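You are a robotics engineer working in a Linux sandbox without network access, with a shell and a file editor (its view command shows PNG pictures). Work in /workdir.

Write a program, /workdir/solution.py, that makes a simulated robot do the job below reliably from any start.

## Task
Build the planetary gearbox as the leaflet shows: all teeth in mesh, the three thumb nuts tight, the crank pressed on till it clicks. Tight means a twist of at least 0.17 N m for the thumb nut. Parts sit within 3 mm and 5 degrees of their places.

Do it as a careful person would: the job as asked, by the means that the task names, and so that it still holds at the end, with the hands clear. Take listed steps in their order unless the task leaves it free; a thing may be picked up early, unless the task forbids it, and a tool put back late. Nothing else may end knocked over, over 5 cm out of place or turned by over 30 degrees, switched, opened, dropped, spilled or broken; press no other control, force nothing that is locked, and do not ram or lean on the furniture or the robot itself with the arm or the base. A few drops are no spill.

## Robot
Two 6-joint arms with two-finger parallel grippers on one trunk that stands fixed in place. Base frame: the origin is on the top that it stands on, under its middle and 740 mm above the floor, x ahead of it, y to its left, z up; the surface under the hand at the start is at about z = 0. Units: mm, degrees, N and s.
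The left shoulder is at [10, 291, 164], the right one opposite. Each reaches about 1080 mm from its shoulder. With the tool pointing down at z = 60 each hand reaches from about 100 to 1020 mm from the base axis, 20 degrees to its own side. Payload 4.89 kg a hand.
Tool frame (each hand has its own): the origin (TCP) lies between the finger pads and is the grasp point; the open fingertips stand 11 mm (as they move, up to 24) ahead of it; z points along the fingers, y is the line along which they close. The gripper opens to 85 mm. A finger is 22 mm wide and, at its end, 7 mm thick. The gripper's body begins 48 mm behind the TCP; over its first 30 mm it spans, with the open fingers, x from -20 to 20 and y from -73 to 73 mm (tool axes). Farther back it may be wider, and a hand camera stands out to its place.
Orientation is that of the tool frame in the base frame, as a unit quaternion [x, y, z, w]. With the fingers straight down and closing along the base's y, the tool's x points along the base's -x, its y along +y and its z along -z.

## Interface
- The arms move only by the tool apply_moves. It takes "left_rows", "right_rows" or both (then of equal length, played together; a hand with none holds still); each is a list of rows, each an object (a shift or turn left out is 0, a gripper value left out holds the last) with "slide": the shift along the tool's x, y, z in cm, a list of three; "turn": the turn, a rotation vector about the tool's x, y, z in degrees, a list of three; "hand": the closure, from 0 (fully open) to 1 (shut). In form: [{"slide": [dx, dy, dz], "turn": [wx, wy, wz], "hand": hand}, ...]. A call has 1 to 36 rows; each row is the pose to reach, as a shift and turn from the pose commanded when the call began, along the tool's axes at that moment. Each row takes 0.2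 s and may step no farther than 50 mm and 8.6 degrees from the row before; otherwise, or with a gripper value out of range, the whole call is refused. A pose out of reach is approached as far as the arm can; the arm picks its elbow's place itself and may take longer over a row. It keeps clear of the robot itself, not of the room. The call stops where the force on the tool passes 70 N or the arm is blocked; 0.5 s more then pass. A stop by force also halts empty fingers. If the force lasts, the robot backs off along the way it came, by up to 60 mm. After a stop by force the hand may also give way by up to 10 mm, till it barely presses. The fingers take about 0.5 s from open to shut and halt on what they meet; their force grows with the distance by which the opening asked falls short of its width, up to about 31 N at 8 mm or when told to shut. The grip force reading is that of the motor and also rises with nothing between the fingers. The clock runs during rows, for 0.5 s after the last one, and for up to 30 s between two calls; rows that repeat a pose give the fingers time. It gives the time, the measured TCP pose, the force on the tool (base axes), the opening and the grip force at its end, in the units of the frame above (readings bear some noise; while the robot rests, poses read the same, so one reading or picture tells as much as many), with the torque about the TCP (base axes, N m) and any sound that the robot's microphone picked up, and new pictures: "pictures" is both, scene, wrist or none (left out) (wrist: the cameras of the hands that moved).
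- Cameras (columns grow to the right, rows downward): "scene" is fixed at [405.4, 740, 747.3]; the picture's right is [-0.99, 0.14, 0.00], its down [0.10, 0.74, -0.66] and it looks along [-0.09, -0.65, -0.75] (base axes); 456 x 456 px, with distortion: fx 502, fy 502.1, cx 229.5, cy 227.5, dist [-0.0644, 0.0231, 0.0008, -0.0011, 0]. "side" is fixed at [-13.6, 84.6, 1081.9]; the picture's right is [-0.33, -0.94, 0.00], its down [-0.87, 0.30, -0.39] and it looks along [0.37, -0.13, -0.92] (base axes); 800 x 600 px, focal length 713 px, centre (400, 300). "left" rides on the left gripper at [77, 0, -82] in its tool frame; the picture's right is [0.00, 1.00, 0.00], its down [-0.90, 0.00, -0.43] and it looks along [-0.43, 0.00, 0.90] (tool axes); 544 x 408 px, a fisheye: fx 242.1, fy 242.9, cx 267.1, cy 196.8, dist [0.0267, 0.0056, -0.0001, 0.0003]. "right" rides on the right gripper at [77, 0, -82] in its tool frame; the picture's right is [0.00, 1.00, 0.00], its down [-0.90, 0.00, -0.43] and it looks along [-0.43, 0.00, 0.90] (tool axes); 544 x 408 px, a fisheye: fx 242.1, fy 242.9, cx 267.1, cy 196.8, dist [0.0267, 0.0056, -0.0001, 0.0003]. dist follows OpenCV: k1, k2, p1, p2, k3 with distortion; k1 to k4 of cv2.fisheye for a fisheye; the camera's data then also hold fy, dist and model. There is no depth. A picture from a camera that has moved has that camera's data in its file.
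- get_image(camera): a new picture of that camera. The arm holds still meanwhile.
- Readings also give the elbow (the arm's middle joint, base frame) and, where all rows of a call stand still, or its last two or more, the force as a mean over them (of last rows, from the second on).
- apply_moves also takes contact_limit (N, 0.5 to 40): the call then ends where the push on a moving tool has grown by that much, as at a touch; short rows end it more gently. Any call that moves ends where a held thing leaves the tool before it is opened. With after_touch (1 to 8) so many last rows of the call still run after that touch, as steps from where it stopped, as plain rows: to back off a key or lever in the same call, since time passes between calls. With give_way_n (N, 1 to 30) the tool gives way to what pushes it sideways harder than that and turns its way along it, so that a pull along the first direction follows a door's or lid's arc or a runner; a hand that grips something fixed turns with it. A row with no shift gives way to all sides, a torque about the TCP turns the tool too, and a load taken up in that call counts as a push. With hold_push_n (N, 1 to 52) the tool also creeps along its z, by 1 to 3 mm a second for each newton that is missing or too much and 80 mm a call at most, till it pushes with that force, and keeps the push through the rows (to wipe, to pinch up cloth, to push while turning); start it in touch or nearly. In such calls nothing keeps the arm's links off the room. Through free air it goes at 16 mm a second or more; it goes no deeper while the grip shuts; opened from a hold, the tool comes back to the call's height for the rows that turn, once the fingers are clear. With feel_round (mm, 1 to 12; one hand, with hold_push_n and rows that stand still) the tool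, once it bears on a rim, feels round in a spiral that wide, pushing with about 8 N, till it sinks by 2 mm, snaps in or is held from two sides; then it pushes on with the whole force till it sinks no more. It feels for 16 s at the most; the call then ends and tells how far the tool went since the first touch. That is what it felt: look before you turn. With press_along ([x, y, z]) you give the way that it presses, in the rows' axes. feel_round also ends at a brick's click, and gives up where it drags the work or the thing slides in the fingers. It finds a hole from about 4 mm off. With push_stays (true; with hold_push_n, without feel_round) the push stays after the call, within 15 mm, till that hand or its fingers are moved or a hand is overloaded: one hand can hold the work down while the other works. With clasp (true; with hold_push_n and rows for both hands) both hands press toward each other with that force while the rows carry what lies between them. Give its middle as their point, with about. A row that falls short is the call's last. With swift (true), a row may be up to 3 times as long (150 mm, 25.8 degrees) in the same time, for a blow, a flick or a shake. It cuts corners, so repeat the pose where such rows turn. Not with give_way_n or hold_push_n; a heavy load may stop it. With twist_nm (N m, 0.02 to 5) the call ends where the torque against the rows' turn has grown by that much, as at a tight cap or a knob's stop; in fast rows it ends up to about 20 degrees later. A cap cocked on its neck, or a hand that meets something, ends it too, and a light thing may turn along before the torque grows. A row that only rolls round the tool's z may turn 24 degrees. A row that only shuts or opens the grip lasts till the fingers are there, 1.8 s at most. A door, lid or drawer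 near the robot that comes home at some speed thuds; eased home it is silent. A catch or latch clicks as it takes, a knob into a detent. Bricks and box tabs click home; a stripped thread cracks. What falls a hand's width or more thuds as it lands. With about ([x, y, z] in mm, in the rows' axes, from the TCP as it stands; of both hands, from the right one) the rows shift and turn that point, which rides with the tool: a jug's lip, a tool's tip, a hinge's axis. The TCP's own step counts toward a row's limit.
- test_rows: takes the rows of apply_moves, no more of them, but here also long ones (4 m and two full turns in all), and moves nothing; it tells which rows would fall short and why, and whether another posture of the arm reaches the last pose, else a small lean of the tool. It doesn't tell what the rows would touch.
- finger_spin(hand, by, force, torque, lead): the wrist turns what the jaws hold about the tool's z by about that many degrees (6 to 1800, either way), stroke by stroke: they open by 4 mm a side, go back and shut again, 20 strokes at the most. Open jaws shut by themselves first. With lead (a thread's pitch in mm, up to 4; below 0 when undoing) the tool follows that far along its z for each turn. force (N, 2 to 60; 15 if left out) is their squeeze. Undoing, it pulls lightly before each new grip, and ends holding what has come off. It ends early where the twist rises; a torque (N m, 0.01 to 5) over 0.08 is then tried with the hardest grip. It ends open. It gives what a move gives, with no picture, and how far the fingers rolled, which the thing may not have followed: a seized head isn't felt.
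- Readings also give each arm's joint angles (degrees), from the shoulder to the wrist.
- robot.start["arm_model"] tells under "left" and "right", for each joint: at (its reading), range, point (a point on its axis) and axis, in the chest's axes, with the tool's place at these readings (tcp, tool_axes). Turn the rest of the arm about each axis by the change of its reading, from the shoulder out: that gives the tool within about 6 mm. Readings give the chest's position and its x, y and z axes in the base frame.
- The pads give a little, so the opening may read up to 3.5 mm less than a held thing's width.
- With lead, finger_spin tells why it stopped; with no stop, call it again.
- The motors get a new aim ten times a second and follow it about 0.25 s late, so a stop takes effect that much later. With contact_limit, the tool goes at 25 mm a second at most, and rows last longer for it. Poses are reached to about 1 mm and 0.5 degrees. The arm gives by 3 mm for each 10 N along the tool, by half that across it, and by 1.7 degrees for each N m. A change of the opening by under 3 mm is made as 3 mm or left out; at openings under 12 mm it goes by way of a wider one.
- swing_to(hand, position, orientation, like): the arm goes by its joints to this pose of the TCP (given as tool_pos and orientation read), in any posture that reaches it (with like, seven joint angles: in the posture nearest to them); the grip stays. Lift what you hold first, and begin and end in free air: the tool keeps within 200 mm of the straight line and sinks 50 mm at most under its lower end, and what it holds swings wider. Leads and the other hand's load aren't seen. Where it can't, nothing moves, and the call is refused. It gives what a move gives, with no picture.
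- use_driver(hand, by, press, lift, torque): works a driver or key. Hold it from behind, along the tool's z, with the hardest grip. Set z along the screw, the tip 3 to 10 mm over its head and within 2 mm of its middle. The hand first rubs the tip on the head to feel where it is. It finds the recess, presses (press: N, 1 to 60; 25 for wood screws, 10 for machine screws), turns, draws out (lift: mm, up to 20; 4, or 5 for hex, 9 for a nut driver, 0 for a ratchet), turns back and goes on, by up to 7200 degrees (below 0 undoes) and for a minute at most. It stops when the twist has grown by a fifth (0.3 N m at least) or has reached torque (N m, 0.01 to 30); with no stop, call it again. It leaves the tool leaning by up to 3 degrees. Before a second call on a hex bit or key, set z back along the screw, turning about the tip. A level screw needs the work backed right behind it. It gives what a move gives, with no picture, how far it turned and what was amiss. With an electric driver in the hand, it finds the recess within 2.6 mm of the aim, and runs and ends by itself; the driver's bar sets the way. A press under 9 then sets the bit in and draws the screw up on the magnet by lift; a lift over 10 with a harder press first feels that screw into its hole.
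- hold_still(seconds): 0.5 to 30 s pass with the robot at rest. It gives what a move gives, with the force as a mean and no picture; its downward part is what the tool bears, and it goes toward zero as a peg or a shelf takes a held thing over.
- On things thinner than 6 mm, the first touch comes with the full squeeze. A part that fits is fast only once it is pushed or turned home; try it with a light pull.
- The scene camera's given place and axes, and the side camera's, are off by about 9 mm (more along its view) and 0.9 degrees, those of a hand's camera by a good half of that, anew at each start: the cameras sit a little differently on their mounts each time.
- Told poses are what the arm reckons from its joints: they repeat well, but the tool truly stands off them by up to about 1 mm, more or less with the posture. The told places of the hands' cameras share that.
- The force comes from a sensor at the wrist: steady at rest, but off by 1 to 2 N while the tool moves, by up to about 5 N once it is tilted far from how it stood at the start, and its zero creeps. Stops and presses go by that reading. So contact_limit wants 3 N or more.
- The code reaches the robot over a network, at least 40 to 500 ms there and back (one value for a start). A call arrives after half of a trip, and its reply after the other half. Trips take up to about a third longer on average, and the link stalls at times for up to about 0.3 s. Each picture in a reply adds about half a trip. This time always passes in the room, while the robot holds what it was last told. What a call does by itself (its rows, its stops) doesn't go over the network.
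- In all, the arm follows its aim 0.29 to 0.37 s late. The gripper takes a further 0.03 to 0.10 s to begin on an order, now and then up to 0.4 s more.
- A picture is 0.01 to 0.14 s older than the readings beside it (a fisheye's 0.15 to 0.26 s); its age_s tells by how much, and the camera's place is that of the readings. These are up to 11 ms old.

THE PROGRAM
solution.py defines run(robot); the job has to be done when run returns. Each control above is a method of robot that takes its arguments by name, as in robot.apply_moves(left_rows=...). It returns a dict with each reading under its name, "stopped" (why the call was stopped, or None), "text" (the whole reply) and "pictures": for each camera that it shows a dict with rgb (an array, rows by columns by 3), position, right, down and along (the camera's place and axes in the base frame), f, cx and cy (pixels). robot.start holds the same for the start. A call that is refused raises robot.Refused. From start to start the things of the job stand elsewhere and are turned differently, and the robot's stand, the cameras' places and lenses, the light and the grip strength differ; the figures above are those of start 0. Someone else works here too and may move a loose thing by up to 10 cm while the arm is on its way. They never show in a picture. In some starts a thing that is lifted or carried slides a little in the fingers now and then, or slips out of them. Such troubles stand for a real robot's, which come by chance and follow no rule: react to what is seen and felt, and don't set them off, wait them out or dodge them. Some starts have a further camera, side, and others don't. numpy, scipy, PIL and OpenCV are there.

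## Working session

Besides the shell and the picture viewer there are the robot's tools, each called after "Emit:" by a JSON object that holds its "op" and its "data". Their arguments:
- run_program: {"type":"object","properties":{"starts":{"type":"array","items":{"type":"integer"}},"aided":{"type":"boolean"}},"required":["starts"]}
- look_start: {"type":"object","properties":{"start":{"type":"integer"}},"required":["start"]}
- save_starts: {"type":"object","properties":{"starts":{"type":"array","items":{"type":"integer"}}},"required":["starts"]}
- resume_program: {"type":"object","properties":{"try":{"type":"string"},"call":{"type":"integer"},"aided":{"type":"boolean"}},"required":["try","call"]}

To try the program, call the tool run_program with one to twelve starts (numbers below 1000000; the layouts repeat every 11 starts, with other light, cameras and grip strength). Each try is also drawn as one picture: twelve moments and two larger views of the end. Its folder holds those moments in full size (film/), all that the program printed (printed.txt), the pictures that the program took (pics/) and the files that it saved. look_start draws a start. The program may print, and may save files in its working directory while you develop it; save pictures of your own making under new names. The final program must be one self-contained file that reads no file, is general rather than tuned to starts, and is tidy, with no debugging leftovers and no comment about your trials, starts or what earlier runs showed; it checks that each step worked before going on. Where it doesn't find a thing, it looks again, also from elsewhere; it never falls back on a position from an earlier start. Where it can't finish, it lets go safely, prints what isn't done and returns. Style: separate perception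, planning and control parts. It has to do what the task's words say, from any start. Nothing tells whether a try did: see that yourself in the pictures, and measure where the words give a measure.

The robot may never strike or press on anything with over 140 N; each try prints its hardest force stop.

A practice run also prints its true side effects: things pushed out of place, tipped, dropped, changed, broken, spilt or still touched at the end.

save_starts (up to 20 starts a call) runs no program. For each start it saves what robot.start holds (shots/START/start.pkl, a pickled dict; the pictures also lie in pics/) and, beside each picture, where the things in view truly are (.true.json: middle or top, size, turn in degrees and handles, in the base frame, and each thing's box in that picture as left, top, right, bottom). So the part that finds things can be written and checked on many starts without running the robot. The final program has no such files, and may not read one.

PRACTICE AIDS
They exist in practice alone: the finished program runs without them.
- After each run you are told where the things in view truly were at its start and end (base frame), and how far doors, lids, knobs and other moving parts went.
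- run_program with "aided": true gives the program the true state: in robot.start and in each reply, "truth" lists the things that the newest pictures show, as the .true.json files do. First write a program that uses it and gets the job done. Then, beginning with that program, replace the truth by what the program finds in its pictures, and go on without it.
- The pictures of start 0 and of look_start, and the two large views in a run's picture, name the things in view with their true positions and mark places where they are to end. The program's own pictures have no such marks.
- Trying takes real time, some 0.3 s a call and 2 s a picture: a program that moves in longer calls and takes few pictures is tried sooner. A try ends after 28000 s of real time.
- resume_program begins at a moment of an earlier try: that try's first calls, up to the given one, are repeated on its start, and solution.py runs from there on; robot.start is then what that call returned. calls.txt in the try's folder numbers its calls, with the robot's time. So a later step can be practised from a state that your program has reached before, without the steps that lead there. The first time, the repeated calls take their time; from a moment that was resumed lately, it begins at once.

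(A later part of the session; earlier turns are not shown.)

```bash
cd /workdir; cat dev/src/e_control.py dev/tail.py
```

```text
# ======================================================================================================
# Control
# ======================================================================================================

THREAD_PITCH = 1.0
NUT_TORQUE = 0.23           # enough over what counts as tight, and under what would swing the loose base round


class Setback(Exception):
    """A step did not go as planned; it may be tried again."""


class Arm:
    """One arm with its gripper, camera and wrist sensor."""
    MOST_ROWS = 36

    def __init__(self, robot, hand):
        self.robot, self.hand = robot, hand
        self.chain = Chain(robot.start['arm_model'][hand], np.array(robot.start['chest position']))
        self._read(robot.start)
        self.aim = self.tool        # the pose last commanded, from which the rows of a call count
        self.mount = Mount(inverse(self.tool) @ camera_pose(self._picture()))

    def _read(self, reply):
        self.reply = reply
        self.tool = pose(reply[self.hand + '_tool_pos'])
        self.tool[:3, :3] = Rotation.from_quat(reply[self.hand + '_orientation']).as_matrix()
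        self.opening = reply[self.hand + '_grip_width']
        self.joints = np.delete(reply[self.hand + '_joint angles'], 2)

    def _call(self, control, **arguments):
        try:
            return control(**arguments)
        except self.robot.Refused as refusal:
            raise Setback(f'the {self.hand} arm refused an order ({refusal})') from refusal

    def _picture(self):
        return self._call(self.robot.get_image, camera=self.hand)['pictures'][self.hand]

    def _rows(self, poses, **extras):
        rows, turn = [], np.zeros(3)
        for target in poses:
            step = inverse(self.aim) @ target
            turn = continued(turn_of(step), turn)
            rows.append(dict(slide=(step[:3, 3] / 10).tolist(), turn=turn.tolist(), **extras))
        return {self.hand + '_rows': rows}

    def reaches(self, path):
        """Whether the robot finds the whole path within reach and clear of itself."""
        spaced = path[::-1][::len(path) // self.MOST_ROWS + 1][::-1]
        return 'fall short' not in self._call(self.robot.test_rows, **self._rows(spaced))['text']

    def follow(self, path, closure=None, **options):
        """Moves through the poses. Returns whether the arm got to the end without being stopped."""
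        extras = {} if closure is None else {'hand': float(np.clip(closure, 0.0, 1.0))}
        for first in range(0, len(path), self.MOST_ROWS):
            poses = path[first:first + self.MOST_ROWS]
            self._read(self._call(self.robot.apply_moves, **self._rows(poses, **extras), **options))
            if self.reply['stopped'] or 'out of reach' in self.reply['text']:
                self._halt(poses)
                return False
            self.aim = poses[-1]
        return True

    def _halt(self, poses):
        """Notes the pose that stays commanded after a call has ended early."""
        if "row's line" in self.reply['text']:
            self.aim = nearest_on_path([self.aim, *poses], self.tool)
        else:
            self.aim = self.tool
        if 'left the tool' in self.reply['text']:
            raise Setback(f'a part slipped out of the {self.hand} hand')

    def travel(self, path, opening=None):
        """Moves through free air and comes to rest."""
        if not self.follow(path + path[-1:] * 2, None if opening is None else 1.0 - opening / 85.0):
            raise Setback(f'the {self.hand} arm was stopped on its way')
        # The arm lands round the commanded pose at random; what is left over time is an error in `aim`.
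        shift, turn = (self.tool - self.aim)[:3, 3], turn_of(self.tool @ inverse(self.aim))
        share = 1.0 if max(np.linalg.norm(shift), np.linalg.norm(turn)) > 1.2 else 0.3
        self.aim = shifted(turned_about(self.aim, self.aim[:3, 3], share * turn), share * shift)

    def rise_to(self, z):
        for _ in range(2):
            if self.aim[2, 3] < z - 2.0:
                self.travel(line(self.aim, at_height(self.aim, z), 12.0))

    def feel(self, goal, limit, step):
        """Moves straight toward the goal till the push grows by `limit`. Returns whether it got there."""
        return self.follow(line(self.aim, goal, step), contact_limit=limit)

    def push(self, force):
        """Pushes along the fingers with this force. Returns whether that made something click."""
        self.follow([self.aim] * 8, hold_push_n=force)
        self.aim = self.tool
        return any(sound in str(self.reply.get('heard')) for sound in ('snap', 'click'))

    def feel_round(self):
        """Pushes lightly while feeling for a hole. Returns whether the held part sank or is held by one."""
        self.follow([self.aim] * 8, hold_push_n=9.0, feel_round=2.5)
        self.aim = self.tool
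        return 'sank' in (self.reply['stopped'] or '')

    def spin(self, by):
        """Turns a nut down its thread. Returns how far the fingers rolled and whether it has the twist asked for."""
        self._read(self._call(self.robot.finger_spin, hand=self.hand, by=by, torque=NUT_TORQUE, lead=THREAD_PITCH))
        self.aim = self.tool
        return self.reply['fingers rolled'], 'torque asked for' in (self.reply['stopped'] or '')

    def set_opening(self, opening):
        self.follow([self.aim], 1.0 - opening / 85.0)

    def shut(self):
        self.follow([self.aim], 1.0)

    def holds(self, width):
        return -3.5 < self.opening - width < 2.5

    def look(self, screens):
        return View(self._picture(), self.mount, self.tool, self.opening, screens)


# ---------------- DEV ONLY ----------------
import pickle as _pk, time as _time, traceback as _tb, os as _os
np.set_printoptions(suppress=True, precision=2, linewidth=170)
def show(T): return f'{T[:3,3].round(2)} yaw {yaw_of(T):.2f} tilt {tilt_of(T):.2f}'
def _pack(r):
    r = dict(r)
    if r.get('pictures'):
        r['pictures'] = {k: {**p, 'rgb': cv2.imencode('.png', np.asarray(p['rgb']), [cv2.IMWRITE_PNG_COMPRESSION, 1])[1]} for k, p in r['pictures'].items()}
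    return r
class _Recorder:
    def __init__(s, robot):
        s._r = robot; s.start = robot.start; s.Refused = robot.Refused; s.log = []; s.trace = open('trace.txt', 'w')
    def __getattr__(s, name):
        if name.startswith('_'): raise AttributeError(name)
        def call(**kw):
            try:
                r = getattr(s._r, name)(**kw)
            except s.Refused as e:
                s.log.append((name, kw, {'refused': str(e)})); print(len(s.log), name, 'REFUSED', e, file=s.trace); raise
            s.log.append((name, kw, _pack(r)))
            h = kw.get('hand') or kw.get('camera') or ('left' if 'left_rows' in kw else 'right')
            opts = {k: (len(v) if k.endswith('_rows') else v) for k, v in kw.items()}
            line_ = f'{len(s.log)} {name} {opts}'
            if h + '_tool_pos' in r and name != 'test_rows':
                line_ += f" t={r['clock']} p={r[h+'_tool_pos']} F={r[h+'_contact_force']} M={r[h+'_wrist_torque']} w={r[h+'_grip_width']} g={r[h+'_gripper_force']}"
            notes = [l for l in r.get('text', '').split('\n') if l and l != r.get('stopped') and 'joints allow' not in l and not l.startswith(('left_', 'right_', 'clock', 'chest'))]
            print(line_, ('STOP ' + str(r['stopped'])) if r.get('stopped') else '', ' | '.join(notes)[:400] if name != 'get_image' else '', file=s.trace, flush=True)
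            return r
        return call
_REC = None
def note(*a):
    if _REC is not None and hasattr(_REC, 'trace'): print('   #', *a, file=_REC.trace, flush=True)
    else: print('   #', *a)
_main = run
class _TimeUp(BaseException): pass
def _watch(tid, done, limit=float(_os.environ.get('WATCH', 2100))):
    import ctypes
    t0 = _time.time(); n = -1; last = t0
    while not done.wait(2.0):
        now = _time.time()
        if len(_REC.log) != n: n = len(_REC.log); last = now
        if now - t0 > limit or now - last > 400:
            ctypes.pythonapi.PyThreadState_SetAsyncExc(ctypes.c_ulong(tid), ctypes.py_object(_TimeUp))
            if not done.wait(120): _os._exit(3)
def run(robot):
    global _REC
    import threading
    _REC = _Recorder(robot); t0 = _time.time(); done = threading.Event()
    threading.Thread(target=_watch, args=(threading.get_ident(), done), daemon=True).start()
    try:
        _main(_REC)
    except (Exception, _TimeUp):
        print(_tb.format_exc()); note(_tb.format_exc())
    finally:
        done.set()
        _pk.dump((_pack(robot.start), _REC.log), open('rec.pkl', 'wb'))
        print('calls', len(_REC.log), 'real', round(_time.time() - t0), 'cpu', round(_time.process_time()))
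def checkpoint(job):
    if job.scene is None: return ''
    n = len(getattr(_REC, 'log', [])) + _OFFSET; L = job.load
    d = dict(leaflet=job.scene.leaflet, base=job.scene.base, parts=[(p.kind.name, p.pose, p.mounted, p.fast) for p in job.scene.parts],
             arms={h: {k: v for k, v in vars(a).items() if k not in ('robot', 'reply', 'chain', 'mount')} for h, a in job.arms.items()},
             mounts={h: (a.mount.told, a.mount.offset, a.mount.correction) for h, a in job.arms.items()}, n=n,
             load=None if L is None else (L.arm.hand, L.kind.name, L.part.pose, (L.grip.tool, L.grip.width, L.grip.cost), L.pose, L.seen),
             extra={k: v for k, v in vars(job).items() if k not in ('arms', 'scene', 'load')}, start=_START or {**_REC.start, 'pictures': {}})
    if hasattr(_REC, 'trace'): _pk.dump(d, open(f'ck{n}.pkl', 'wb'))
    return f'checkpoint {n}'
_OFFSET = 0; _START = None
def restore(robot, path):
    global _OFFSET, _START
    d = _pk.load(open(path, 'rb')); _OFFSET = d['n']; _START = {**d['start'], 'pictures': {}}
    job = Job.__new__(Job); job.arms = {}; job.load = job.lost_at = None; job.calibrated = True; job.setbacks = Counter(); vars(job).update(d.get('extra', {}))
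    KK = {k.name: k for k in LOOSE_KINDS}
    for h in HANDS:
        a = job.arms[h] = Arm.__new__(Arm); vars(a).update(d['arms'][h]); a.robot = robot; a.mount = Mount(*d['mounts'][h])
        a.chain = Chain(d['start']['arm_model'][h], np.array(d['start']['chest position']))
    job.scene = Scene(np.eye(4)); job.scene.leaflet = d['leaflet']; job.scene.base = d['base']
    job.scene.parts = [Thing(KK[n], *r) for n, *r in d['parts']]
    if d.get('load'):
        h, n, p, g, lp, ls = d['load']; job.load = Load(job.arms[h], Thing(KK[n], p), Grip(*g), lp, ls)
    return job
```

```bash
cd /workdir; cat dev/src/f_job.py
```

```text
# ======================================================================================================
# The job
# ======================================================================================================

STEPS = (RING, CARRIER, PLANET, PLANET, PLANET, SUN, SPACER, SPACER, SPACER, BRIDGE, NUT, NUT, NUT, CRANK)
TRIES = 9                   # for each step
SURVEY_HEIGHT = 330.0       # with the fingertips over the leaflet's top
SURVEY_STOPS = ((520, 330), (540, 90), (280, 90), (300, 330), (360, 540))
CALIBRATION_VIEWS = ((0, 0, 260, 0), (60, 35, 200, 10), (120, -35, 200, 0),     # yaw, aim aside, distance, slant
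                     (0, 0, 180, 15), (-60, -35, 200, 10), (-120, 35, 200, 0))
OVER_GEARBOX = 82.0         # height of a part's underside while the last pictures are taken
MESH_HEIGHT = 30.0          # where a gear's underside rests while its teeth stand on other teeth
CRANK_PUSHES = (32.0, 42.0)


@dataclass
class Fitting:
    """How a part goes down onto its seat."""
    entry: float            # height of its underside where it first meets the gearbox
    rest: float             # and where it comes to rest
    slack: float = 2.0      # how much higher it may seem to be then
    turns: tuple = (0.0,)   # to be tried one after the other where it does not go down


GEAR_TURNS = (0.0, 5.0, -5.0, 10.0, -10.0, 15.0)
FITTINGS = {
    RING: Fitting(58.0, 10.0),
    CARRIER: Fitting(40.0, 10.0),
    PLANET: Fitting(38.0, 18.0, turns=GEAR_TURNS),
    SUN: Fitting(42.0, 18.0, turns=GEAR_TURNS),
    SPACER: Fitting(58.0, 30.0),
    BRIDGE: Fitting(69.0, 45.0),
    NUT: Fitting(58.0, 55.6, slack=1.0),
    CRANK: Fitting(70.0, 61.0, turns=(0.0, TOOTH_PITCH, -TOOTH_PITCH)),
}


@dataclass(eq=False)
class Load:
    """A part in a hand."""
    arm: Arm
    part: Thing             # as it would be put down on the table
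    grip: Grip
    pose: np.ndarray        # in the tool's frame
    seen: np.ndarray        # the same as the camera makes it out, which is a little off

    @property
    def kind(self):
        return self.part.kind

    @property
    def points(self):
        return Thing(self.kind, self.pose).points

    @property
    def height(self):
        return (self.arm.tool @ self.pose)[2, 3]

    def tool_for(self, place):
        return place @ inverse(self.pose)


class Job:
    def __init__(self, robot):
        self.arms = {hand: Arm(robot, hand) for hand in HANDS}
        self.scene = None
        self.calibrated = False
        self.load = None
        self.lost_at = None         # where to begin looking for a missing part
        self.setbacks = Counter()   # for each step

    # ---- Moving and looking --------------------------------------------------------------------------

    def other(self, arm):
        return next(other for other in self.arms.values() if other is not arm)

    @staticmethod
    def parking(arm):
        return tool_down((480.0, 520.0 * arm.chain.side, SURVEY_HEIGHT))

    @staticmethod
    def links(arm, tool):
        joints = arm.chain.joints(tool)
        return np.vstack([*arm.chain.balls(arm.joints if joints is None else joints), beads(tool, (0, 0, -30), (0, 0, -90), 85)])

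    def room(self, arm, without=None, other_parked=False):
        other = self.other(arm)
        things = [thing for thing in self.scene.things() if thing is not without]
        return Room(arm.chain, things, self.scene.leaflet, self.links(other, self.parking(other) if other_parked else other.aim))

    def route(self, arm, goal, opening=None):
        routes = self.room(arm).routes(arm.aim, goal, max(arm.opening, opening or 0.0), self.load)
        return next((path for path in itertools.islice(routes, 8) if arm.reaches(path)), None)

    def go(self, arm, goal, opening=None):
        """Takes the hand to the goal by a clear path."""
        path = self.route(arm, goal, opening)
        if path is None:
            raise Setback(f'the {arm.hand} arm has no clear path')
        arm.travel(path, opening)

    def park(self, arm):
        if np.linalg.norm((arm.aim - self.parking(arm))[:3, 3]) > 20.0:
            self.go(arm, self.parking(arm))

    def use(self, hand):
        """Parks the other arm and returns this one."""
        self.park(self.other(self.arms[hand]))
        return self.arms[hand]

    def look(self, arm):
        return arm.look(np.vstack([arm.chain.balls(arm.joints)[0], self.links(self.other(arm), self.other(arm).aim)]))

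    def look_at(self, arm, point, yaw, distance, slant=5.0):
        viewpoints = self.room(arm).viewpoints(point, yaw, distance, arm.opening, self.load, slant)
        path = next(filter(None, (self.route(arm, tool) for tool in itertools.islice(viewpoints, 6))), None)
        if path is None:
            raise Setback(f'the {arm.hand} camera has no view of the place')
        arm.travel(path)
        return self.look(arm)

    def arm_near(self, point):
        """The arm that is out already, unless the point lies well over on the other side."""
        out = max(self.arms.values(), key=lambda arm: flat_distance(arm.aim[:3, 3], self.parking(arm)[:3, 3]))
        return self.use((out if point[1] * out.chain.side > -150.0 else self.other(out)).hand)

    # ---- Taking stock --------------------------------------------------------------------------------

    def survey(self):
        """Pictures of the whole table, taken from above everything."""
        views = []
        for arm in self.arms.values():
            if self.scene is not None:
                self.park(arm)
            arm.rise_to(SURVEY_HEIGHT)
        for arm in self.arms.values():
            arm.travel(sweep(arm.chain, arm.aim, self.parking(arm)) or line(arm.aim, self.parking(arm)), 85.0)
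        for arm in self.arms.values():
            for x, y in SURVEY_STOPS:
                arm.travel(sweep(arm.chain, arm.aim, tool_down((x, y * arm.chain.side, SURVEY_HEIGHT))))
                views.append(self.look(arm))
            arm.travel(sweep(arm.chain, arm.aim, self.parking(arm)))
        return views

    def take_stock(self):
        """Finds the leaflet, the base and the parts, and calibrates both cameras on the base."""
        views = self.survey()
        self.scene = Scene(locate_leaflet(views).pose)
        found = self.scene.find(BASE, views)
        if not found:
            raise Setback('the base is nowhere to be seen')
        self.scene.base = upright(*found[0][0].place[:2])
        for hand in HANDS:
            arm = self.use(hand)
            close = [self.look_at(arm, self.scene.base[:3, 3] + aside * heading(yaw + 90.0), yaw, distance, slant)
                     for yaw, aside, distance, slant in CALIBRATION_VIEWS]
            align(arm.mount, close)
            plate = calibrate(arm.mount, close, self.scene.base)
            studs = locate_studs(plate.pose, close)
            note('calib', hand, arm.mount.told[:3, 3], arm.mount.offset, plate.support, arm.mount.correction[:3, 3], turn_of(arm.mount.correction), show(studs.pose), studs.support)
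            if min(plate.support, studs.support) < 0.55:
                arm.mount.correction = np.eye(4)
                raise Setback(f'the {hand} camera could not be calibrated on the base')
            self.scene.base = at_height(studs.pose, 0.0)
        self.scene.leaflet = leaflet_balls(locate_leaflet(views).pose)
        self.scene.update(views)
        self.calibrated = True

    def examine(self, part):
        """Makes out from two sides how a part lies that has been dropped or moved."""
        arm = self.arm_near(part.centre)
        views = [self.look_at(arm, part.centre, tool_yaw(arm.aim) + turn, 175.0, slant) for turn, slant in ((0, 5), (70, 28))]
        fit = locate(part.kind, part.centre, views, all_poses(part.kind), 25.0, self.scene.gearbox())
        note('examined', part.kind.name, show(fit.pose), round(fit.support, 2), fit.count)
        if fit.support > 0.45:
            part.pose = fit.pose
        else:
            self.scene.parts.remove(part)

    def search(self, kind):
        """Looks for missing parts of a kind: round where one was lost, then all over the table."""
        place = self.scene.base[:3, 3] if self.lost_at is None else self.lost_at * (1, 1, 0)
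        for turn in (0.0, 120.0, None):
            if turn is None:
                views = self.survey()
            else:
                arm = self.arm_near(place)
                views = [self.look_at(arm, place, tool_yaw(arm.aim) + turn, 290.0)]
            for part in self.scene.update(views):
                if part.kind is kind:
                    self.examine(part)
            if self.scene.missing(kind) <= 0:
                break
        self.lost_at = None

    def track_gearbox(self, arm, views):
        """Returns whether the views show the gearbox where it was; if they do not, looks for it from higher up."""
        if self.scene.track(views, self.load):
            return True
        self.scene.find_gearbox(self.look_at(arm, self.scene.base[:3, 3], tool_yaw(arm.aim), 280.0))
        return False

    # ---- Picking up and putting down -----------------------------------------------------------------

    def surroundings(self, part):
        """For each hand, what it has to keep clear of when it handles the part, and where it is now."""
        return ({hand: self.room(arm, part, True) for hand, arm in self.arms.items()},
                {hand: arm.aim for hand, arm in self.arms.items()})

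    def plan(self, part):
        plan = plan_step(part, self.scene, *self.surroundings(part))
        if plan is None:
            raise Setback(f'there is no way to bring the {part.kind.name} to its seat')
        note('plan', part.kind.name, plan.hand, plan.mounts, 'part', show(part.pose), 'pick yaw', round(tool_yaw(part.pose @ plan.grip.tool)), 'tilt', round(180 - tilt_of(part.pose @ plan.grip.tool)), 'goal', show(plan.goal), 'tilt', round(180 - tilt_of(plan.goal @ plan.grip.tool)))
        return plan

    def lose(self, part):
        self.lost_at = part.centre
        if part in self.scene.parts:
            self.scene.parts.remove(part)
        return Setback(f'the {part.kind.name} is not where it was')

    def inspect(self, part):
        """Looks at the part from above, turned as the hand will take it. Returns the plan and the view."""
        plan = self.plan(part)
        for _ in range(3):
            arm, yaw = self.use(plan.hand), tool_yaw(part.pose @ plan.grip.tool)
            view = self.look_at(arm, part.centre, yaw, 190.0 if part.kind in (RING, BRIDGE) else 165.0)
            ways = usual_poses(part.kind) if tilt_of(part.pose) < 10.0 or part.kind is CRANK else []
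            fit = locate(part.kind, part.centre, [view], ways + ([part.pose] if tilt_of(part.pose) > 10.0 else []), 15.0,
                         self.scene.gearbox())
            note('top fit', show(fit.pose), round(fit.support, 2), fit.count)
            if fit.support < 0.5:
                raise self.lose(part)
            part.pose = fit.pose
            self.scene.update([view])
            plan = self.plan(part)
            if plan.hand == arm.hand and abs(wrap(tool_yaw(part.pose @ plan.grip.tool) - yaw)) < 35.0:
                break
        return plan, view

    def pick(self, part):
        """Takes the part up. Returns the plan for it."""
        plan, view = self.inspect(part)
        arm, grip = self.use(plan.hand), plan.grip
        self.go(arm, shifted(part.pose @ grip.tool, HOVER * UP), grip.opening)
        close = self.look(arm)
        fit = refine([part.kind], part.pose, [view, close], (3, 3, 0.8, 0.01, 0.01, 3), self.scene.gearbox())
        still = refine([part.kind], fit.pose, [close], (0.5, 0.5, 0.3, 0.01, 0.01, 0.5), self.scene.gearbox(), (2,))
        note('both fit', show(fit.pose), round(fit.support, 2), fit.count, 'close', round(still.support, 2), still.count)
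        if min(fit.support, still.support) < 0.4:
            raise self.lose(part)
        part.pose = at_height(fit.pose, 0.0) if tilt_of(fit.pose) < 10.0 else fit.pose
        tool = part.pose @ grip.tool
        arm.feel(tool, 6.0, 4.0)
        if arm.tool[2, 3] > tool[2, 3] + 2.0:
            raise self.lose(part)
        arm.shut()
        view = self.look(arm)
        in_tool = inverse(view.tool) @ part.pose
        in_tool = shifted(in_tool, (0.0, -(in_tool @ grip.tool)[1, 3], 0.0))     # the fingers have centred it
        seen = locate_in_hand(part.kind, in_tool, view, self.scene.gearbox())
        note('gripped', arm.opening, grip.width, 'seen', (seen.pose - in_tool)[:3, 3], turn_of(seen.pose @ inverse(in_tool)), round(seen.support, 2), seen.count, 'apart', round(seen_apart(part.kind, in_tool, seen.pose, view), 2))
        if not arm.holds(grip.width) or (plan.mounts and seen_apart(part.kind, in_tool, seen.pose, view) > 1.0 + self.tolerance):
            arm.set_opening(grip.opening)
            raise Setback(f'the {part.kind.name} does not sit in the fingers as it should')
        self.scene.parts.remove(part)
        self.load = Load(arm, part if plan.mounts else Thing(part.kind, plan.goal), grip, in_tool, seen.pose)
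        arm.rise_to(tool[2, 3] + HOVER)
        return plan

    def check_load(self, view):
        """Makes sure that the part still sits in the fingers as it did."""
        load = self.load
        fit = locate_in_hand(load.kind, load.seen, view, self.scene.gearbox())
        apart = seen_apart(load.kind, load.seen, fit.pose, view)
        note('in hand', (fit.pose - load.seen)[:3, 3], turn_of(fit.pose @ inverse(load.seen)), round(fit.support, 2), fit.count, 'apart', round(apart, 2))
        if not load.arm.holds(load.grip.width) or (fit.support > 0.55 and apart > self.tolerance):
            raise Setback(f'the {load.kind.name} has slid in the fingers')

    def put_down(self):
        """Sets the held part on the table by touch."""
        load, arm = self.load, self.load.arm
        tool = load.tool_for(load.part.pose)
        self.go(arm, shifted(tool, HOVER * UP))
        if arm.feel(shifted(tool, 6.0 * UP), 5.0, 4.0):
            arm.feel(shifted(tool, -6.0 * UP), 3.0, 0.8)
        self.release(load.grip.opening, load.part)

    def release(self, opening, part):
        arm = self.load.arm
        arm.set_opening(opening)
        self.scene.parts.append(part)
        self.load = None
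        arm.rise_to(max(arm.aim[2, 3] + HOVER, 110.0))

    def fetch(self, kind):
        """Takes up a part of this kind in a grip that is fit for mounting it. Returns the plan."""
        for _ in range(5):
            if self.lost_at is not None or not self.scene.loose(kind):
                self.search(kind)
            if not self.scene.loose(kind):
                raise Setback(f'no {kind.name} is to be seen')
            plan = self.pick(min(self.scene.loose(kind), key=lambda part: flat_distance(part.centre, self.scene.base[:3, 3])))
            if plan.mounts:
                return plan
            self.put_down()
        raise Setback(f'the {kind.name} cannot be brought into a pose for mounting')

    # ---- Mounting ------------------------------------------------------------------------------------

    def line_up(self, plan):
        """Brings the part over its seat. Returns the seat."""
        load, arm = self.load, self.load.arm

        def seat():
            return min(seats(load.kind, self.scene), key=lambda seat: abs(wrap(yaw_of(seat) - yaw_of(plan.goal))))

        for _ in range(3):
            sight = at_height(seat(), max(20.0, plan.goal[2, 3]))[:3, 3]
            views = [self.look_at(arm, sight, tool_yaw(load.tool_for(seat())), 165.0)]
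            self.check_load(views[0])
            if self.track_gearbox(arm, views):
                self.go(arm, load.tool_for(at_height(seat(), OVER_GEARBOX)))
                views.append(self.look(arm))
                self.check_load(views[1])
                if self.track_gearbox(arm, views):
                    return seat()
        raise Setback('the gearbox cannot be made out')

    def lower(self, seat):
        """Lets the part down by touch. Returns the pose in which it sits."""
        load, arm, fitting = self.load, self.load.arm, FITTINGS[self.load.kind]

        def sinks(slack):
            arm.feel(shifted(arm.aim, (fitting.rest - 3.0 - load.height) * UP), 5.0, 1.0)
            note('stopped at', round(load.height, 2), (arm.tool @ load.pose - seat)[:2, 3])
            return load.height < fitting.rest + slack

        def on_teeth():
            return load.kind in (PLANET, SUN) and abs(load.height - MESH_HEIGHT) < 2.5

        place = at_height(seat, fitting.entry + 3.0)
        for turn in fitting.turns:
            turned = upright(*place[:3, 3], yaw_of(seat) + turn)
            arm.feel(load.tool_for(turned), 5.0, 4.0)
            if sinks(fitting.slack) or (not on_teeth() and sinks(4.5 if arm.feel_round() else fitting.slack)):
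                return at_height(turned, fitting.rest if load.kind in (NUT, CRANK) else seat[2, 3])
            if not on_teeth() and load.kind is not CRANK:
                break
            arm.rise_to(arm.tool[2, 3] + 3.0)
            place = arm.aim @ load.pose if load.kind is not CRANK else place
        raise Setback(f'the {load.kind.name} does not go down onto its seat')

    def confirm(self, arm, part):
        """Checks from above that a mounted part is in its place. Returns how the picture shows it."""
        view = self.look(arm)
        if not self.track_gearbox(arm, [view]):
            raise Setback('the gearbox is not where it was')
        others = [thing for thing in self.scene.gearbox() if thing is not part]
        fit = refine([part.kind], part.pose, [view], (1.0, 1.0, 3, 0.01, 0.01, 4), others)
        note('seated', part.kind.name, (fit.pose - part.pose)[:3, 3], round(wrap(yaw_of(fit.pose) - yaw_of(part.pose)), 1), round(fit.support, 2), fit.count)
        if fit.support < 0.3 or fit.pose[2, 3] > FITTINGS[part.kind].rest + 4.5:
            raise self.lose(part)
        return levelled(fit.pose, max(fit.pose[2, 3], SEAT_HEIGHTS[part.kind]))

    def mount(self, kind):
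        """Puts one more part of this kind into the gearbox."""
        if kind is CRANK:
            self.find_square()
        plan = self.fetch(kind)
        arm = self.load.arm
        part = Thing(kind, self.lower(self.line_up(plan)), mounted=True)
        if kind is NUT:
            arm.spin(360.0)
        self.release(max(arm.opening, plan.grip.width + 7.0), part)
        self.confirm(arm, part)

    def find_square(self):
        """Finds how the square end of the sun's shaft is turned."""
        sun = self.scene.mounted(SUN)[0]
        end = transform(sun.pose, (SQUARE_FOOT + 5.0) * UP)
        arm = self.arm_near(end)
        views = [self.look_at(arm, end, yaw, 130.0, 29.0) for yaw in (-45.0, 45.0)]
        if not self.track_gearbox(arm, views):
            raise Setback('the gearbox is not where it was')
        sun.pose = locate_square(sun.pose, views, self.scene.mounted(BRIDGE))

    # ---- Making fast ---------------------------------------------------------------------------------

    def hover_over(self, part):
        """Brings an empty hand over a mounted part and sees where that is. Returns the arm and the grip."""
        rooms, tools = self.surroundings(part)
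        plan = plan_mounting(part.pose, seatings(part.kind, [part.pose], rooms), rooms, tools)
        if plan is None:
            raise Setback(f'no hand can get at the {part.kind.name}')
        arm = self.use(plan.hand)
        self.go(arm, shifted(part.pose @ plan.grip.tool, HOVER * UP), plan.grip.opening)
        part.pose = self.confirm(arm, part)
        return arm, plan.grip

    def tighten(self, nut):
        """Runs a nut down till a further stroke does not move it and it is seen to sit on the bridge."""
        rolled, tight = 0.0, False
        for _ in range(6):
            arm, grip = self.hover_over(nut)
            if tight and rolled < 8.0 and nut.pose[2, 3] < SEAT_HEIGHTS[NUT] + 2.0:
                nut.fast = True
                return
            if not arm.feel(nut.pose @ grip.tool, 6.0, 4.0):
                raise Setback('the fingers do not get round the thumb nut')
            rolled, tight = arm.spin(30.0 if tight else 1080.0)
            arm.set_opening(grip.opening)
            arm.rise_to(arm.aim[2, 3] + HOVER)
        raise Setback('the thumb nut does not get tight')

    def press_home(self, crank):
        """Presses on the crank's hub with the shut fingers till it clicks."""
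        arm, grip = self.hover_over(crank)
        arm.shut()
        top = at_height(crank.pose @ grip.tool, crank.pose[2, 3] + CRANK_HUB + fingertip_reach(0.0))
        arm.feel(shifted(top, 5.0 * UP), 5.0, 4.0)
        arm.feel(shifted(top, -4.0 * UP), 4.0, 1.5)
        clicked = any(arm.push(force) for force in CRANK_PUSHES)
        arm.rise_to(arm.aim[2, 3] + HOVER)
        if not clicked:
            raise Setback('the crank has not clicked')
        crank.fast = True
        self.confirm(arm, crank)

    # ---- The whole job -------------------------------------------------------------------------------

    @property
    def progress(self):
        """How many parts are mounted, and how many of them are fast."""
        mounted = self.scene.mounted() if self.calibrated else []
        return len(mounted), sum(part.fast for part in mounted)

    @property
    def tolerance(self):
        """How far a held part may seem to have moved; more each time that this has been a reason to start again."""
        return 1.0 + 0.3 * self.setbacks[self.progress]

    def unfastened(self):
        return [part for part in self.scene.mounted() if part.kind in (NUT, CRANK) and not part.fast]

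    def advance(self):
        """Takes the next step. Returns whether there was one left."""
        if not self.calibrated:
            self.take_stock()
        elif self.unfastened():
            part = self.unfastened()[0]
            (self.tighten if part.kind is NUT else self.press_home)(part)
        elif self.progress[0] < len(STEPS):
            self.mount(STEPS[self.progress[0]])
        else:
            for arm in self.arms.values():
                self.park(arm)
            return False
        return True

    def recover(self):
        """Brings the hands up and empties them."""
        load = self.load
        if load is not None and not load.arm.holds(load.grip.width):
            self.lost_at, self.load = transform(load.arm.tool, load.points.mean(0)), None
            load.arm.set_opening(load.grip.width + 7.0)
        if self.load is not None:
            load.arm.rise_to(load.arm.tool[2, 3] + OVER_GEARBOX - load.height)
            self.put_down()
        for arm in self.arms.values():
            arm.rise_to(120.0)

    def build(self):
        """Takes step after step, and each again after a setback. Returns whether the gearbox is finished."""
        unsettled = False
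        while self.setbacks[self.progress] < TRIES:
            try:
                if unsettled:
                    self.recover()
                unsettled = False
                note('=====', self.progress, STEPS[min(self.progress[0], 13)].name, checkpoint(self))
                if not self.advance():
                    return True
            except Setback as setback:
                print(f'Setback: {setback}.')
                note('SETBACK', setback, checkpoint(self))
                self.setbacks[self.progress] += 1
                unsettled = True
        return False

    def give_up(self):
        """Lets go of what is held, gets the hands clear and tells what is left to do."""
        for action in (self.recover, self.let_go, *(partial(self.park, arm) for arm in self.arms.values() if self.scene)):
            with suppress(Setback):
                action()
        left = [f'mount a {kind.name}' for kind in STEPS[self.progress[0]:]]
        left += [f'make a {part.kind.name} fast' for part in self.unfastened()] if self.calibrated else []
        print('Not done:', ', '.join(left) or 'get the hands clear')

    def let_go(self):
        """Sets a held part down right where it is."""
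        if self.load is not None:
            arm = self.load.arm
            arm.feel(shifted(arm.aim, -(self.load.height + 5.0) * UP), 4.0, 3.0)
            self.release(self.load.grip.opening, Thing(self.load.kind, arm.tool @ self.load.pose))


def run(robot):
    job = Job(robot)
    if job.build():
        print('The gearbox is built.')
    else:
        job.give_up()
```

```bash
cd /workdir; grep -n "=====\|SETBACK" runs/021_start0/trace.txt | cut -c1-150; grep -n "finger_spin" runs/021_start0/trace.txt | cut -c1-520 | head -50
```

```text
3:   # ===== (0, 0) ring gear 
84:   # ===== (0, 0) ring gear checkpoint 66
122:   # ===== (1, 0) planet carrier checkpoint 90
180:   # ===== (2, 0) planet gear checkpoint 127
219:   # ===== (3, 0) planet gear checkpoint 148
260:   # ===== (4, 0) planet gear checkpoint 171
304:   # ===== (5, 0) sun gear checkpoint 196
344:   # ===== (6, 0) spacer checkpoint 217
406:   # ===== (7, 0) spacer checkpoint 256
454:   # SETBACK the spacer has slid in the fingers checkpoint 288
462:   # ===== (7, 0) spacer checkpoint 295
501:   # ===== (8, 0) spacer checkpoint 316
538:   # ===== (9, 0) bearing bridge checkpoint 337
574:   # ===== (10, 0) thumb nut checkpoint 358
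611:   # ===== (11, 0) thumb nut checkpoint 382
648:   # ===== (11, 1) thumb nut checkpoint 410
685:   # ===== (12, 1) thumb nut checkpoint 434
744:   # SETBACK the thumb nut does not get tight checkpoint 480
745:   # ===== (12, 1) thumb nut checkpoint 480
800:   # SETBACK the thumb nut does not get tight checkpoint 522
801:   # ===== (12, 1) thumb nut checkpoint 522
856:   # SETBACK the thumb nut does not get tight checkpoint 564
857:   # ===== (12, 1) thumb nut checkpoint 564
912:   # SETBACK the thumb nut does not get tight checkpoint 606
913:   # ===== (12, 1) thumb nut checkpoint 606
968:   # SETBACK the thumb nut does not get tight checkpoint 648
969:   # ===== (12, 1) thumb nut checkpoint 648
1024:   # SETBACK the thumb nut does not get tight checkpoint 690
1025:   # ===== (12, 1) thumb nut checkpoint 690
605:379 finger_spin {'hand': 'left', 'by': 360.0, 'torque': 0.23, 'lead': 1.0} t=706.6 p=[281.1, 28.4, 81.6] F=[-0.4, 0.1, 0.5] M=[0.0, -0.05, 0.03] w=35.2 g=0.1  fingers rolled: 360.0 | strokes: 3
620:389 finger_spin {'hand': 'right', 'by': 1080.0, 'torque': 0.23, 'lead': 1.0} t=791.1 p=[281.0, 29.6, 78.8] F=[-0.3, 0.2, 0.0] M=[-0.04, -0.06, 0.0] w=36.0 g=0.1  fingers rolled: 1060.0 | strokes: 7
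631:398 finger_spin {'hand': 'left', 'by': 1080.0, 'torque': 0.23, 'lead': 1.0} t=867.6 p=[280.5, 29.5, 77.5] F=[-0.6, -0.9, 0.3] M=[0.12, -0.11, 0.03] w=36.0 g=0.0 STOP the twist at the wrist rose to the torque asked for fingers rolled: 752.0 | strokes: 7 | stopped: the twist at the wrist rose to the torque asked for
640:405 finger_spin {'hand': 'left', 'by': 30.0, 'torque': 0.23, 'lead': 1.0} t=890.9 p=[280.3, 30.1, 77.9] F=[-0.6, -0.5, 0.7] M=[0.05, -0.11, 0.03] w=35.6 g=0.1 STOP the twist at the wrist rose to the torque asked for fingers rolled: 0.0 | strokes: 2 | stopped: the twist at the wrist rose to the torque asked for
679:431 finger_spin {'hand': 'right', 'by': 360.0, 'torque': 0.23, 'lead': 1.0} t=961.5 p=[201.0, -59.7, 81.6] F=[0.4, -0.3, 0.2] M=[0.04, 0.05, 0.0] w=35.6 g=0.1  fingers rolled: 360.0 | strokes: 4
692:439 finger_spin {'hand': 'right', 'by': 1080.0, 'torque': 0.23, 'lead': 1.0} t=1034.7 p=[199.1, -60.4, 81.0] F=[0.2, 0.2, 0.8] M=[-0.01, 0.02, -0.01] w=35.6 g=0.1  fingers rolled: 1060.0 | strokes: 7
703:448 finger_spin {'hand': 'left', 'by': 1080.0, 'torque': 0.23, 'lead': 1.0} t=1111.7 p=[199.7, -60.7, 77.2] F=[-0.8, -0.8, 1.0] M=[0.12, -0.13, 0.03] w=36.0 g=0.1 STOP the twist at the wrist rose to the torque asked for fingers rolled: 764.0 | strokes: 7 | stopped: the twist at the wrist rose to the torque asked for
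714:457 finger_spin {'hand': 'right', 'by': 30.0, 'torque': 0.23, 'lead': 1.0} t=1143.7 p=[198.3, -61.8, 78.1] F=[0.3, 0.4, 0.7] M=[-0.05, 0.02, 0.02] w=35.2 g=0.1 STOP the twist at the wrist rose to the torque asked for fingers rolled: 9.0 | strokes: 2 | stopped: the twist at the wrist rose to the torque asked for
723:464 finger_spin {'hand': 'right', 'by': 30.0, 'torque': 0.23, 'lead': 1.0} t=1164.7 p=[198.9, -60.9, 79.3] F=[0.8, -0.4, 0.9] M=[0.06, 0.09, 0.01] w=36.0 g=0.2 STOP the twist at the wrist rose to the torque asked for fingers rolled: 9.0 | strokes: 2 | stopped: the twist at the wrist rose to the torque asked for
732:471 finger_spin {'hand': 'right', 'by': 30.0, 'torque': 0.23, 'lead': 1.0} t=1186.5 p=[197.9, -62.0, 79.3] F=[0.7, -0.1, 0.7] M=[0.02, 0.07, 0.01] w=36.0 g=0.2 STOP the twist at the wrist rose to the torque asked for fingers rolled: 16.0 | strokes: 2 | stopped: the twist at the wrist rose to the torque asked for
741:478 finger_spin {'hand': 'right', 'by': 30.0, 'torque': 0.23, 'lead': 1.0} t=1208.5 p=[197.8, -62.1, 79.9] F=[1.1, -0.5, 0.5] M=[0.07, 0.13, 0.0] w=36.0 g=0.1 STOP the twist at the wrist rose to the torque asked for fingers rolled: 16.0 | strokes: 2 | stopped: the twist at the wrist rose to the torque asked for
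752:485 finger_spin {'hand': 'right', 'by': 1080.0, 'torque': 0.23, 'lead': 1.0} t=1232.9 p=[197.2, -62.5, 79.2] F=[0.3, 0.2, 0.1] M=[-0.02, 0.02, 0.0] w=36.0 g=0.0 STOP the twist at the wrist rose to the torque asked for fingers rolled: 46.0 | strokes: 2 | stopped: the twist at the wrist rose to the torque asked for
761:492 finger_spin {'hand': 'right', 'by': 30.0, 'torque': 0.23, 'lead': 1.0} t=1253.6 p=[197.4, -62.0, 80.3] F=[0.8, 0.2, 0.7] M=[-0.03, 0.09, 0.0] w=35.2 g=0.0 STOP the twist at the wrist rose to the torque asked for fingers rolled: 1.0 | strokes: 2 | stopped: the twist at the wrist rose to the torque asked for
770:499 finger_spin {'hand': 'right', 'by': 30.0, 'torque': 0.23, 'lead': 1.0} t=1275.7 p=[197.7, -61.4, 79.5] F=[0.2, 0.5, 0.9] M=[-0.08, 0.01, 0.01] w=35.2 g=0.0 STOP the twist at the wrist rose to the torque asked for fingers rolled: 0.0 | strokes: 2 | stopped: the twist at the wrist rose to the torque asked for
779:506 finger_spin {'hand': 'right', 'by': 30.0, 'torque': 0.23, 'lead': 1.0} t=1297.8 p=[197.8, -60.6, 79.6] F=[0.5, 0.3, 0.2] M=[-0.04, 0.07, 0.02] w=35.2 g=0.0 STOP the twist at the wrist rose to the torque asked for fingers rolled: 0.0 | strokes: 2 | stopped: the twist at the wrist rose to the torque asked for
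788:513 finger_spin {'hand': 'right', 'by': 30.0, 'torque': 0.23, 'lead': 1.0} t=1321.8 p=[197.5, -59.6, 79.7] F=[0.5, 0.2, 0.3] M=[-0.04, 0.06, 0.02] w=35.2 g=0.0  fingers rolled: 30.0 | strokes: 2
797:520 finger_spin {'hand': 'right', 'by': 1080.0, 'torque': 0.23, 'lead': 1.0} t=1345.3 p=[197.8, -59.4, 79.5] F=[0.4, 0.3, 0.6] M=[-0.05, 0.03, 0.0] w=35.2 g=0.1 STOP the twist at the wrist rose to the torque asked for fingers rolled: 34.0 | strokes: 2 | stopped: the twist at the wrist rose to the torque asked for
808:527 finger_spin {'hand': 'right', 'by': 1080.0, 'torque': 0.23, 'lead': 1.0} t=1367.7 p=[197.4, -59.3, 79.8] F=[-0.1, 0.2, 0.2] M=[-0.02, -0.03, -0.01] w=35.2 g=0.1 STOP the twist at the wrist rose to the torque asked for fingers rolled: 0.0 | strokes: 2 | stopped: the twist at the wrist rose to the torque asked for
817:534 finger_spin {'hand': 'right', 'by': 30.0, 'torque': 0.23, 'lead': 1.0} t=1385.0 p=[196.7, -58.6, 79.8] F=[0.2, 0.4, 1.0] M=[-0.06, 0.02, 0.01] w=35.2 g=0.1  fingers rolled: 30.0 | strokes: 1
826:541 finger_spin {'hand': 'right', 'by': 1080.0, 'torque': 0.23, 'lead': 1.0} t=1407.9 p=[197.5, -58.3, 80.2] F=[0.1, 0.3, 0.8] M=[-0.03, -0.01, 0.0] w=35.2 g=0.1 STOP the twist at the wrist rose to the torque asked for fingers rolled: 0.0 | strokes: 2 | stopped: the twist at the wrist rose to the torque asked for
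835:548 finger_spin {'hand': 'right', 'by': 30.0, 'torque': 0.23, 'lead': 1.0} t=1430.3 p=[197.0, -58.4, 80.1] F=[0.0, -0.1, 0.8] M=[0.02, -0.01, 0.01] w=35.2 g=0.1 STOP the twist at the wrist rose to the torque asked for fingers rolled: 0.0 | strokes: 2 | stopped: the twist at the wrist rose to the torque asked for
844:555 finger_spin {'hand': 'right', 'by': 30.0, 'torque': 0.23, 'lead': 1.0} t=1451.0 p=[196.6, -57.8, 80.4] F=[0.0, -0.2, 0.6] M=[0.03, -0.01, 0.01] w=35.2 g=0.1 STOP the twist at the wrist rose to the torque asked for fingers rolled: 0.0 | strokes: 2 | stopped: the twist at the wrist rose to the torque asked for
853:562 finger_spin {'hand': 'right', 'by': 30.0, 'torque': 0.23, 'lead': 1.0} t=1472.6 p=[196.4, -57.0, 80.3] F=[0.3, 0.2, 0.3] M=[-0.04, 0.04, 0.0] w=35.2 g=0.0 STOP the twist at the wrist rose to the torque asked for fingers rolled: 0.0 | strokes: 2 | stopped: the twist at the wrist rose to the torque asked for
864:569 finger_spin {'hand': 'right', 'by': 1080.0, 'torque': 0.23, 'lead': 1.0} t=1493.4 p=[195.7, -56.3, 80.3] F=[0.5, 0.0, 0.7] M=[0.0, 0.06, 0.01] w=35.2 g=0.0 STOP the twist at the wrist rose to the torque asked for fingers rolled: 0.0 | strokes: 2 | stopped: the twist at the wrist rose to the torque asked for
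873:576 finger_spin {'hand': 'right', 'by': 30.0, 'torque': 0.23, 'lead': 1.0} t=1514.3 p=[194.2, -55.9, 80.2] F=[0.4, -0.4, 0.3] M=[0.06, 0.05, -0.01] w=35.2 g=0.0 STOP the twist at the wrist rose to the torque asked for fingers rolled: 0.0 | strokes: 2 | stopped: the twist at the wrist rose to the torque asked for
882:583 finger_spin {'hand': 'right', 'by': 30.0, 'torque': 0.23, 'lead': 1.0} t=1538.1 p=[195.9, -53.5, 79.9] F=[0.8, -0.1, 0.3] M=[0.01, 0.1, 0.01] w=36.0 g=0.1 STOP the twist at the wrist rose to the torque asked for fingers rolled: 9.0 | strokes: 2 | stopped: the twist at the wrist rose to the torque asked for
891:590 finger_spin {'hand': 'right', 'by': 30.0, 'torque': 0.23, 'lead': 1.0} t=1559.6 p=[195.8, -53.4, 80.2] F=[0.7, 0.0, 0.4] M=[0.0, 0.09, 0.0] w=36.0 g=0.0 STOP the twist at the wrist rose to the torque asked for fingers rolled: 0.0 | strokes: 2 | stopped: the twist at the wrist rose to the torque asked for
900:597 finger_spin {'hand': 'right', 'by': 30.0, 'torque': 0.23, 'lead': 1.0} t=1580.8 p=[195.7, -53.2, 80.1] F=[0.4, 0.7, 1.0] M=[-0.09, 0.04, 0.01] w=36.0 g=0.0 STOP the twist at the wrist rose to the torque asked for fingers rolled: 1.0 | strokes: 2 | stopped: the twist at the wrist rose to the torque asked for
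909:604 finger_spin {'hand': 'right', 'by': 30.0, 'torque': 0.23, 'lead': 1.0} t=1604.1 p=[195.9, -53.1, 80.0] F=[0.5, -0.2, 0.8] M=[0.05, 0.06, 0.0] w=36.0 g=0.1 STOP the twist at the wrist rose to the torque asked for fingers rolled: 0.0 | strokes: 2 | stopped: the twist at the wrist rose to the torque asked for
920:611 finger_spin {'hand': 'right', 'by': 1080.0, 'torque': 0.23, 'lead': 1.0} t=1626.3 p=[195.5, -52.9, 79.9] F=[0.9, -0.2, 0.6] M=[0.03, 0.11, 0.01] w=36.0 g=0.1 STOP the twist at the wrist rose to the torque asked for fingers rolled: 0.0 | strokes: 2 | stopped: the twist at the wrist rose to the torque asked for
929:618 finger_spin {'hand': 'right', 'by': 30.0, 'torque': 0.23, 'lead': 1.0} t=1649.7 p=[195.5, -52.4, 79.8] F=[0.5, -0.5, 0.0] M=[0.08, 0.07, 0.0] w=36.0 g=0.1 STOP the twist at the wrist rose to the torque asked for fingers rolled: 0.0 | strokes: 2 | stopped: the twist at the wrist rose to the torque asked for
938:625 finger_spin {'hand': 'right', 'by': 30.0, 'torque': 0.23, 'lead': 1.0} t=1673.3 p=[195.0, -52.3, 79.8] F=[0.6, -0.1, 0.3] M=[0.03, 0.08, 0.0] w=36.0 g=0.1 STOP the twist at the wrist rose to the torque asked for fingers rolled: 0.0 | strokes: 2 | stopped: the twist at the wrist rose to the torque asked for
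947:632 finger_spin {'hand': 'right', 'by': 30.0, 'torque': 0.23, 'lead': 1.0} t=1696.2 p=[194.9, -52.3, 78.8] F=[0.7, -0.1, 0.2] M=[0.02, 0.08, 0.01] w=36.0 g=0.0 STOP the twist at the wrist rose to the torque asked for fingers rolled: 9.0 | strokes: 2 | stopped: the twist at the wrist rose to the torque asked for
956:639 finger_spin {'hand': 'right', 'by': 30.0, 'torque': 0.23, 'lead': 1.0} t=1720.2 p=[195.6, -51.3, 79.0] F=[0.4, 0.1, 1.0] M=[-0.02, 0.05, 0.0] w=36.0 g=0.2 STOP the twist at the wrist rose to the torque asked for fingers rolled: 16.0 | strokes: 2 | stopped: the twist at the wrist rose to the torque asked for
965:646 finger_spin {'hand': 'right', 'by': 30.0, 'torque': 0.23, 'lead': 1.0} t=1742.7 p=[195.4, -50.8, 79.0] F=[0.5, -0.3, 0.2] M=[0.04, 0.09, 0.01] w=36.0 g=0.0 STOP the twist at the wrist rose to the torque asked for fingers rolled: 16.0 | strokes: 2 | stopped: the twist at the wrist rose to the torque asked for
976:653 finger_spin {'hand': 'right', 'by': 1080.0, 'torque': 0.23, 'lead': 1.0} t=1765.4 p=[195.2, -50.7, 79.3] F=[0.2, -0.3, 0.7] M=[0.05, 0.03, 0.0] w=36.0 g=0.0 STOP the twist at the wrist rose to the torque asked for fingers rolled: 16.0 | strokes: 2 | stopped: the twist at the wrist rose to the torque asked for
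985:660 finger_spin {'hand': 'right', 'by': 30.0, 'torque': 0.23, 'lead': 1.0} t=1787.7 p=[194.8, -51.1, 79.4] F=[0.8, -0.2, 0.6] M=[0.03, 0.13, 0.01] w=36.0 g=0.0 STOP the twist at the wrist rose to the torque asked for fingers rolled: 16.0 | strokes: 2 | stopped: the twist at the wrist rose to the torque asked for
994:667 finger_spin {'hand': 'right', 'by': 30.0, 'torque': 0.23, 'lead': 1.0} t=1809.2 p=[194.8, -50.6, 79.3] F=[0.7, -0.5, 0.6] M=[0.08, 0.09, 0.01] w=36.0 g=0.1 STOP the twist at the wrist rose to the torque asked for fingers rolled: 16.0 | strokes: 2 | stopped: the twist at the wrist rose to the torque asked for
1003:674 finger_spin {'hand': 'right', 'by': 30.0, 'torque': 0.23, 'lead': 1.0} t=1831.1 p=[195.0, -50.2, 79.3] F=[0.0, -1.0, 0.3] M=[0.13, -0.02, 0.0] w=36.0 g=0.1 STOP the twist at the wrist rose to the torque asked for fingers rolled: 16.0 | strokes: 2 | stopped: the twist at the wrist rose to the torque asked for
1012:681 finger_spin {'hand': 'right', 'by': 30.0, 'torque': 0.23, 'lead': 1.0} t=1853.1 p=[194.3, -50.3, 79.2] F=[0.6, -0.4, 0.5] M=[0.06, 0.08, 0.01] w=36.0 g=0.1 STOP the twist at the wrist rose to the torque asked for fingers rolled: 16.0 | strokes: 2 | stopped: the twist at the wrist rose to the torque asked for
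1021:688 finger_spin {'hand': 'right', 'by': 30.0, 'torque': 0.23, 'lead': 1.0} t=1875.0 p=[194.2, -49.3, 78.8] F=[0.4, -0.2, 0.4] M=[0.02, 0.07, -0.01] w=36.0 g=0.1 STOP the twist at the wrist rose to the torque asked for fingers rolled: 9.0 | strokes: 2 | stopped: the twist at the wrist rose to the torque asked for
1032:695 finger_spin {'hand': 'right', 'by': 1080.0, 'torque': 0.23, 'lead': 1.0} t=1897.2 p=[193.9, -49.2, 78.7] F=[0.2, -0.8, 0.6] M=[0.11, 0.01, 0.01] w=36.0 g=0.0 STOP the twist at the wrist rose to the torque asked for fingers rolled: 16.0 | strokes: 2 | stopped: the twist at the wrist rose to the torque asked for
1041:702 finger_spin {'hand': 'right', 'by': 30.0, 'torque': 0.23, 'lead': 1.0} t=1920.4 p=[194.4, -48.8, 79.3] F=[0.1, -0.2, 0.5] M=[0.04, -0.01, 0.0] w=36.0 g=0.1 STOP the twist at the wrist rose to the torque asked for fingers rolled: 16.0 | strokes: 2 | stopped: the twist at the wrist rose to the torque asked for
1050:709 finger_spin {'hand': 'right', 'by': 30.0, 'torque': 0.23, 'lead': 1.0} t=1943.0 p=[194.2, -48.8, 79.3] F=[0.1, 0.2, 0.3] M=[-0.03, 0.01, -0.01] w=36.0 g=0.1 STOP the twist at the wrist rose to the torque asked for fingers rolled: 16.0 | strokes: 2 | stopped: the twist at the wrist rose to the torque asked for
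1076:    self._read(self._call(self.robot.finger_spin, hand=self.hand, by=by, torque=NUT_TORQUE, lead=THREAD_PITCH))
```

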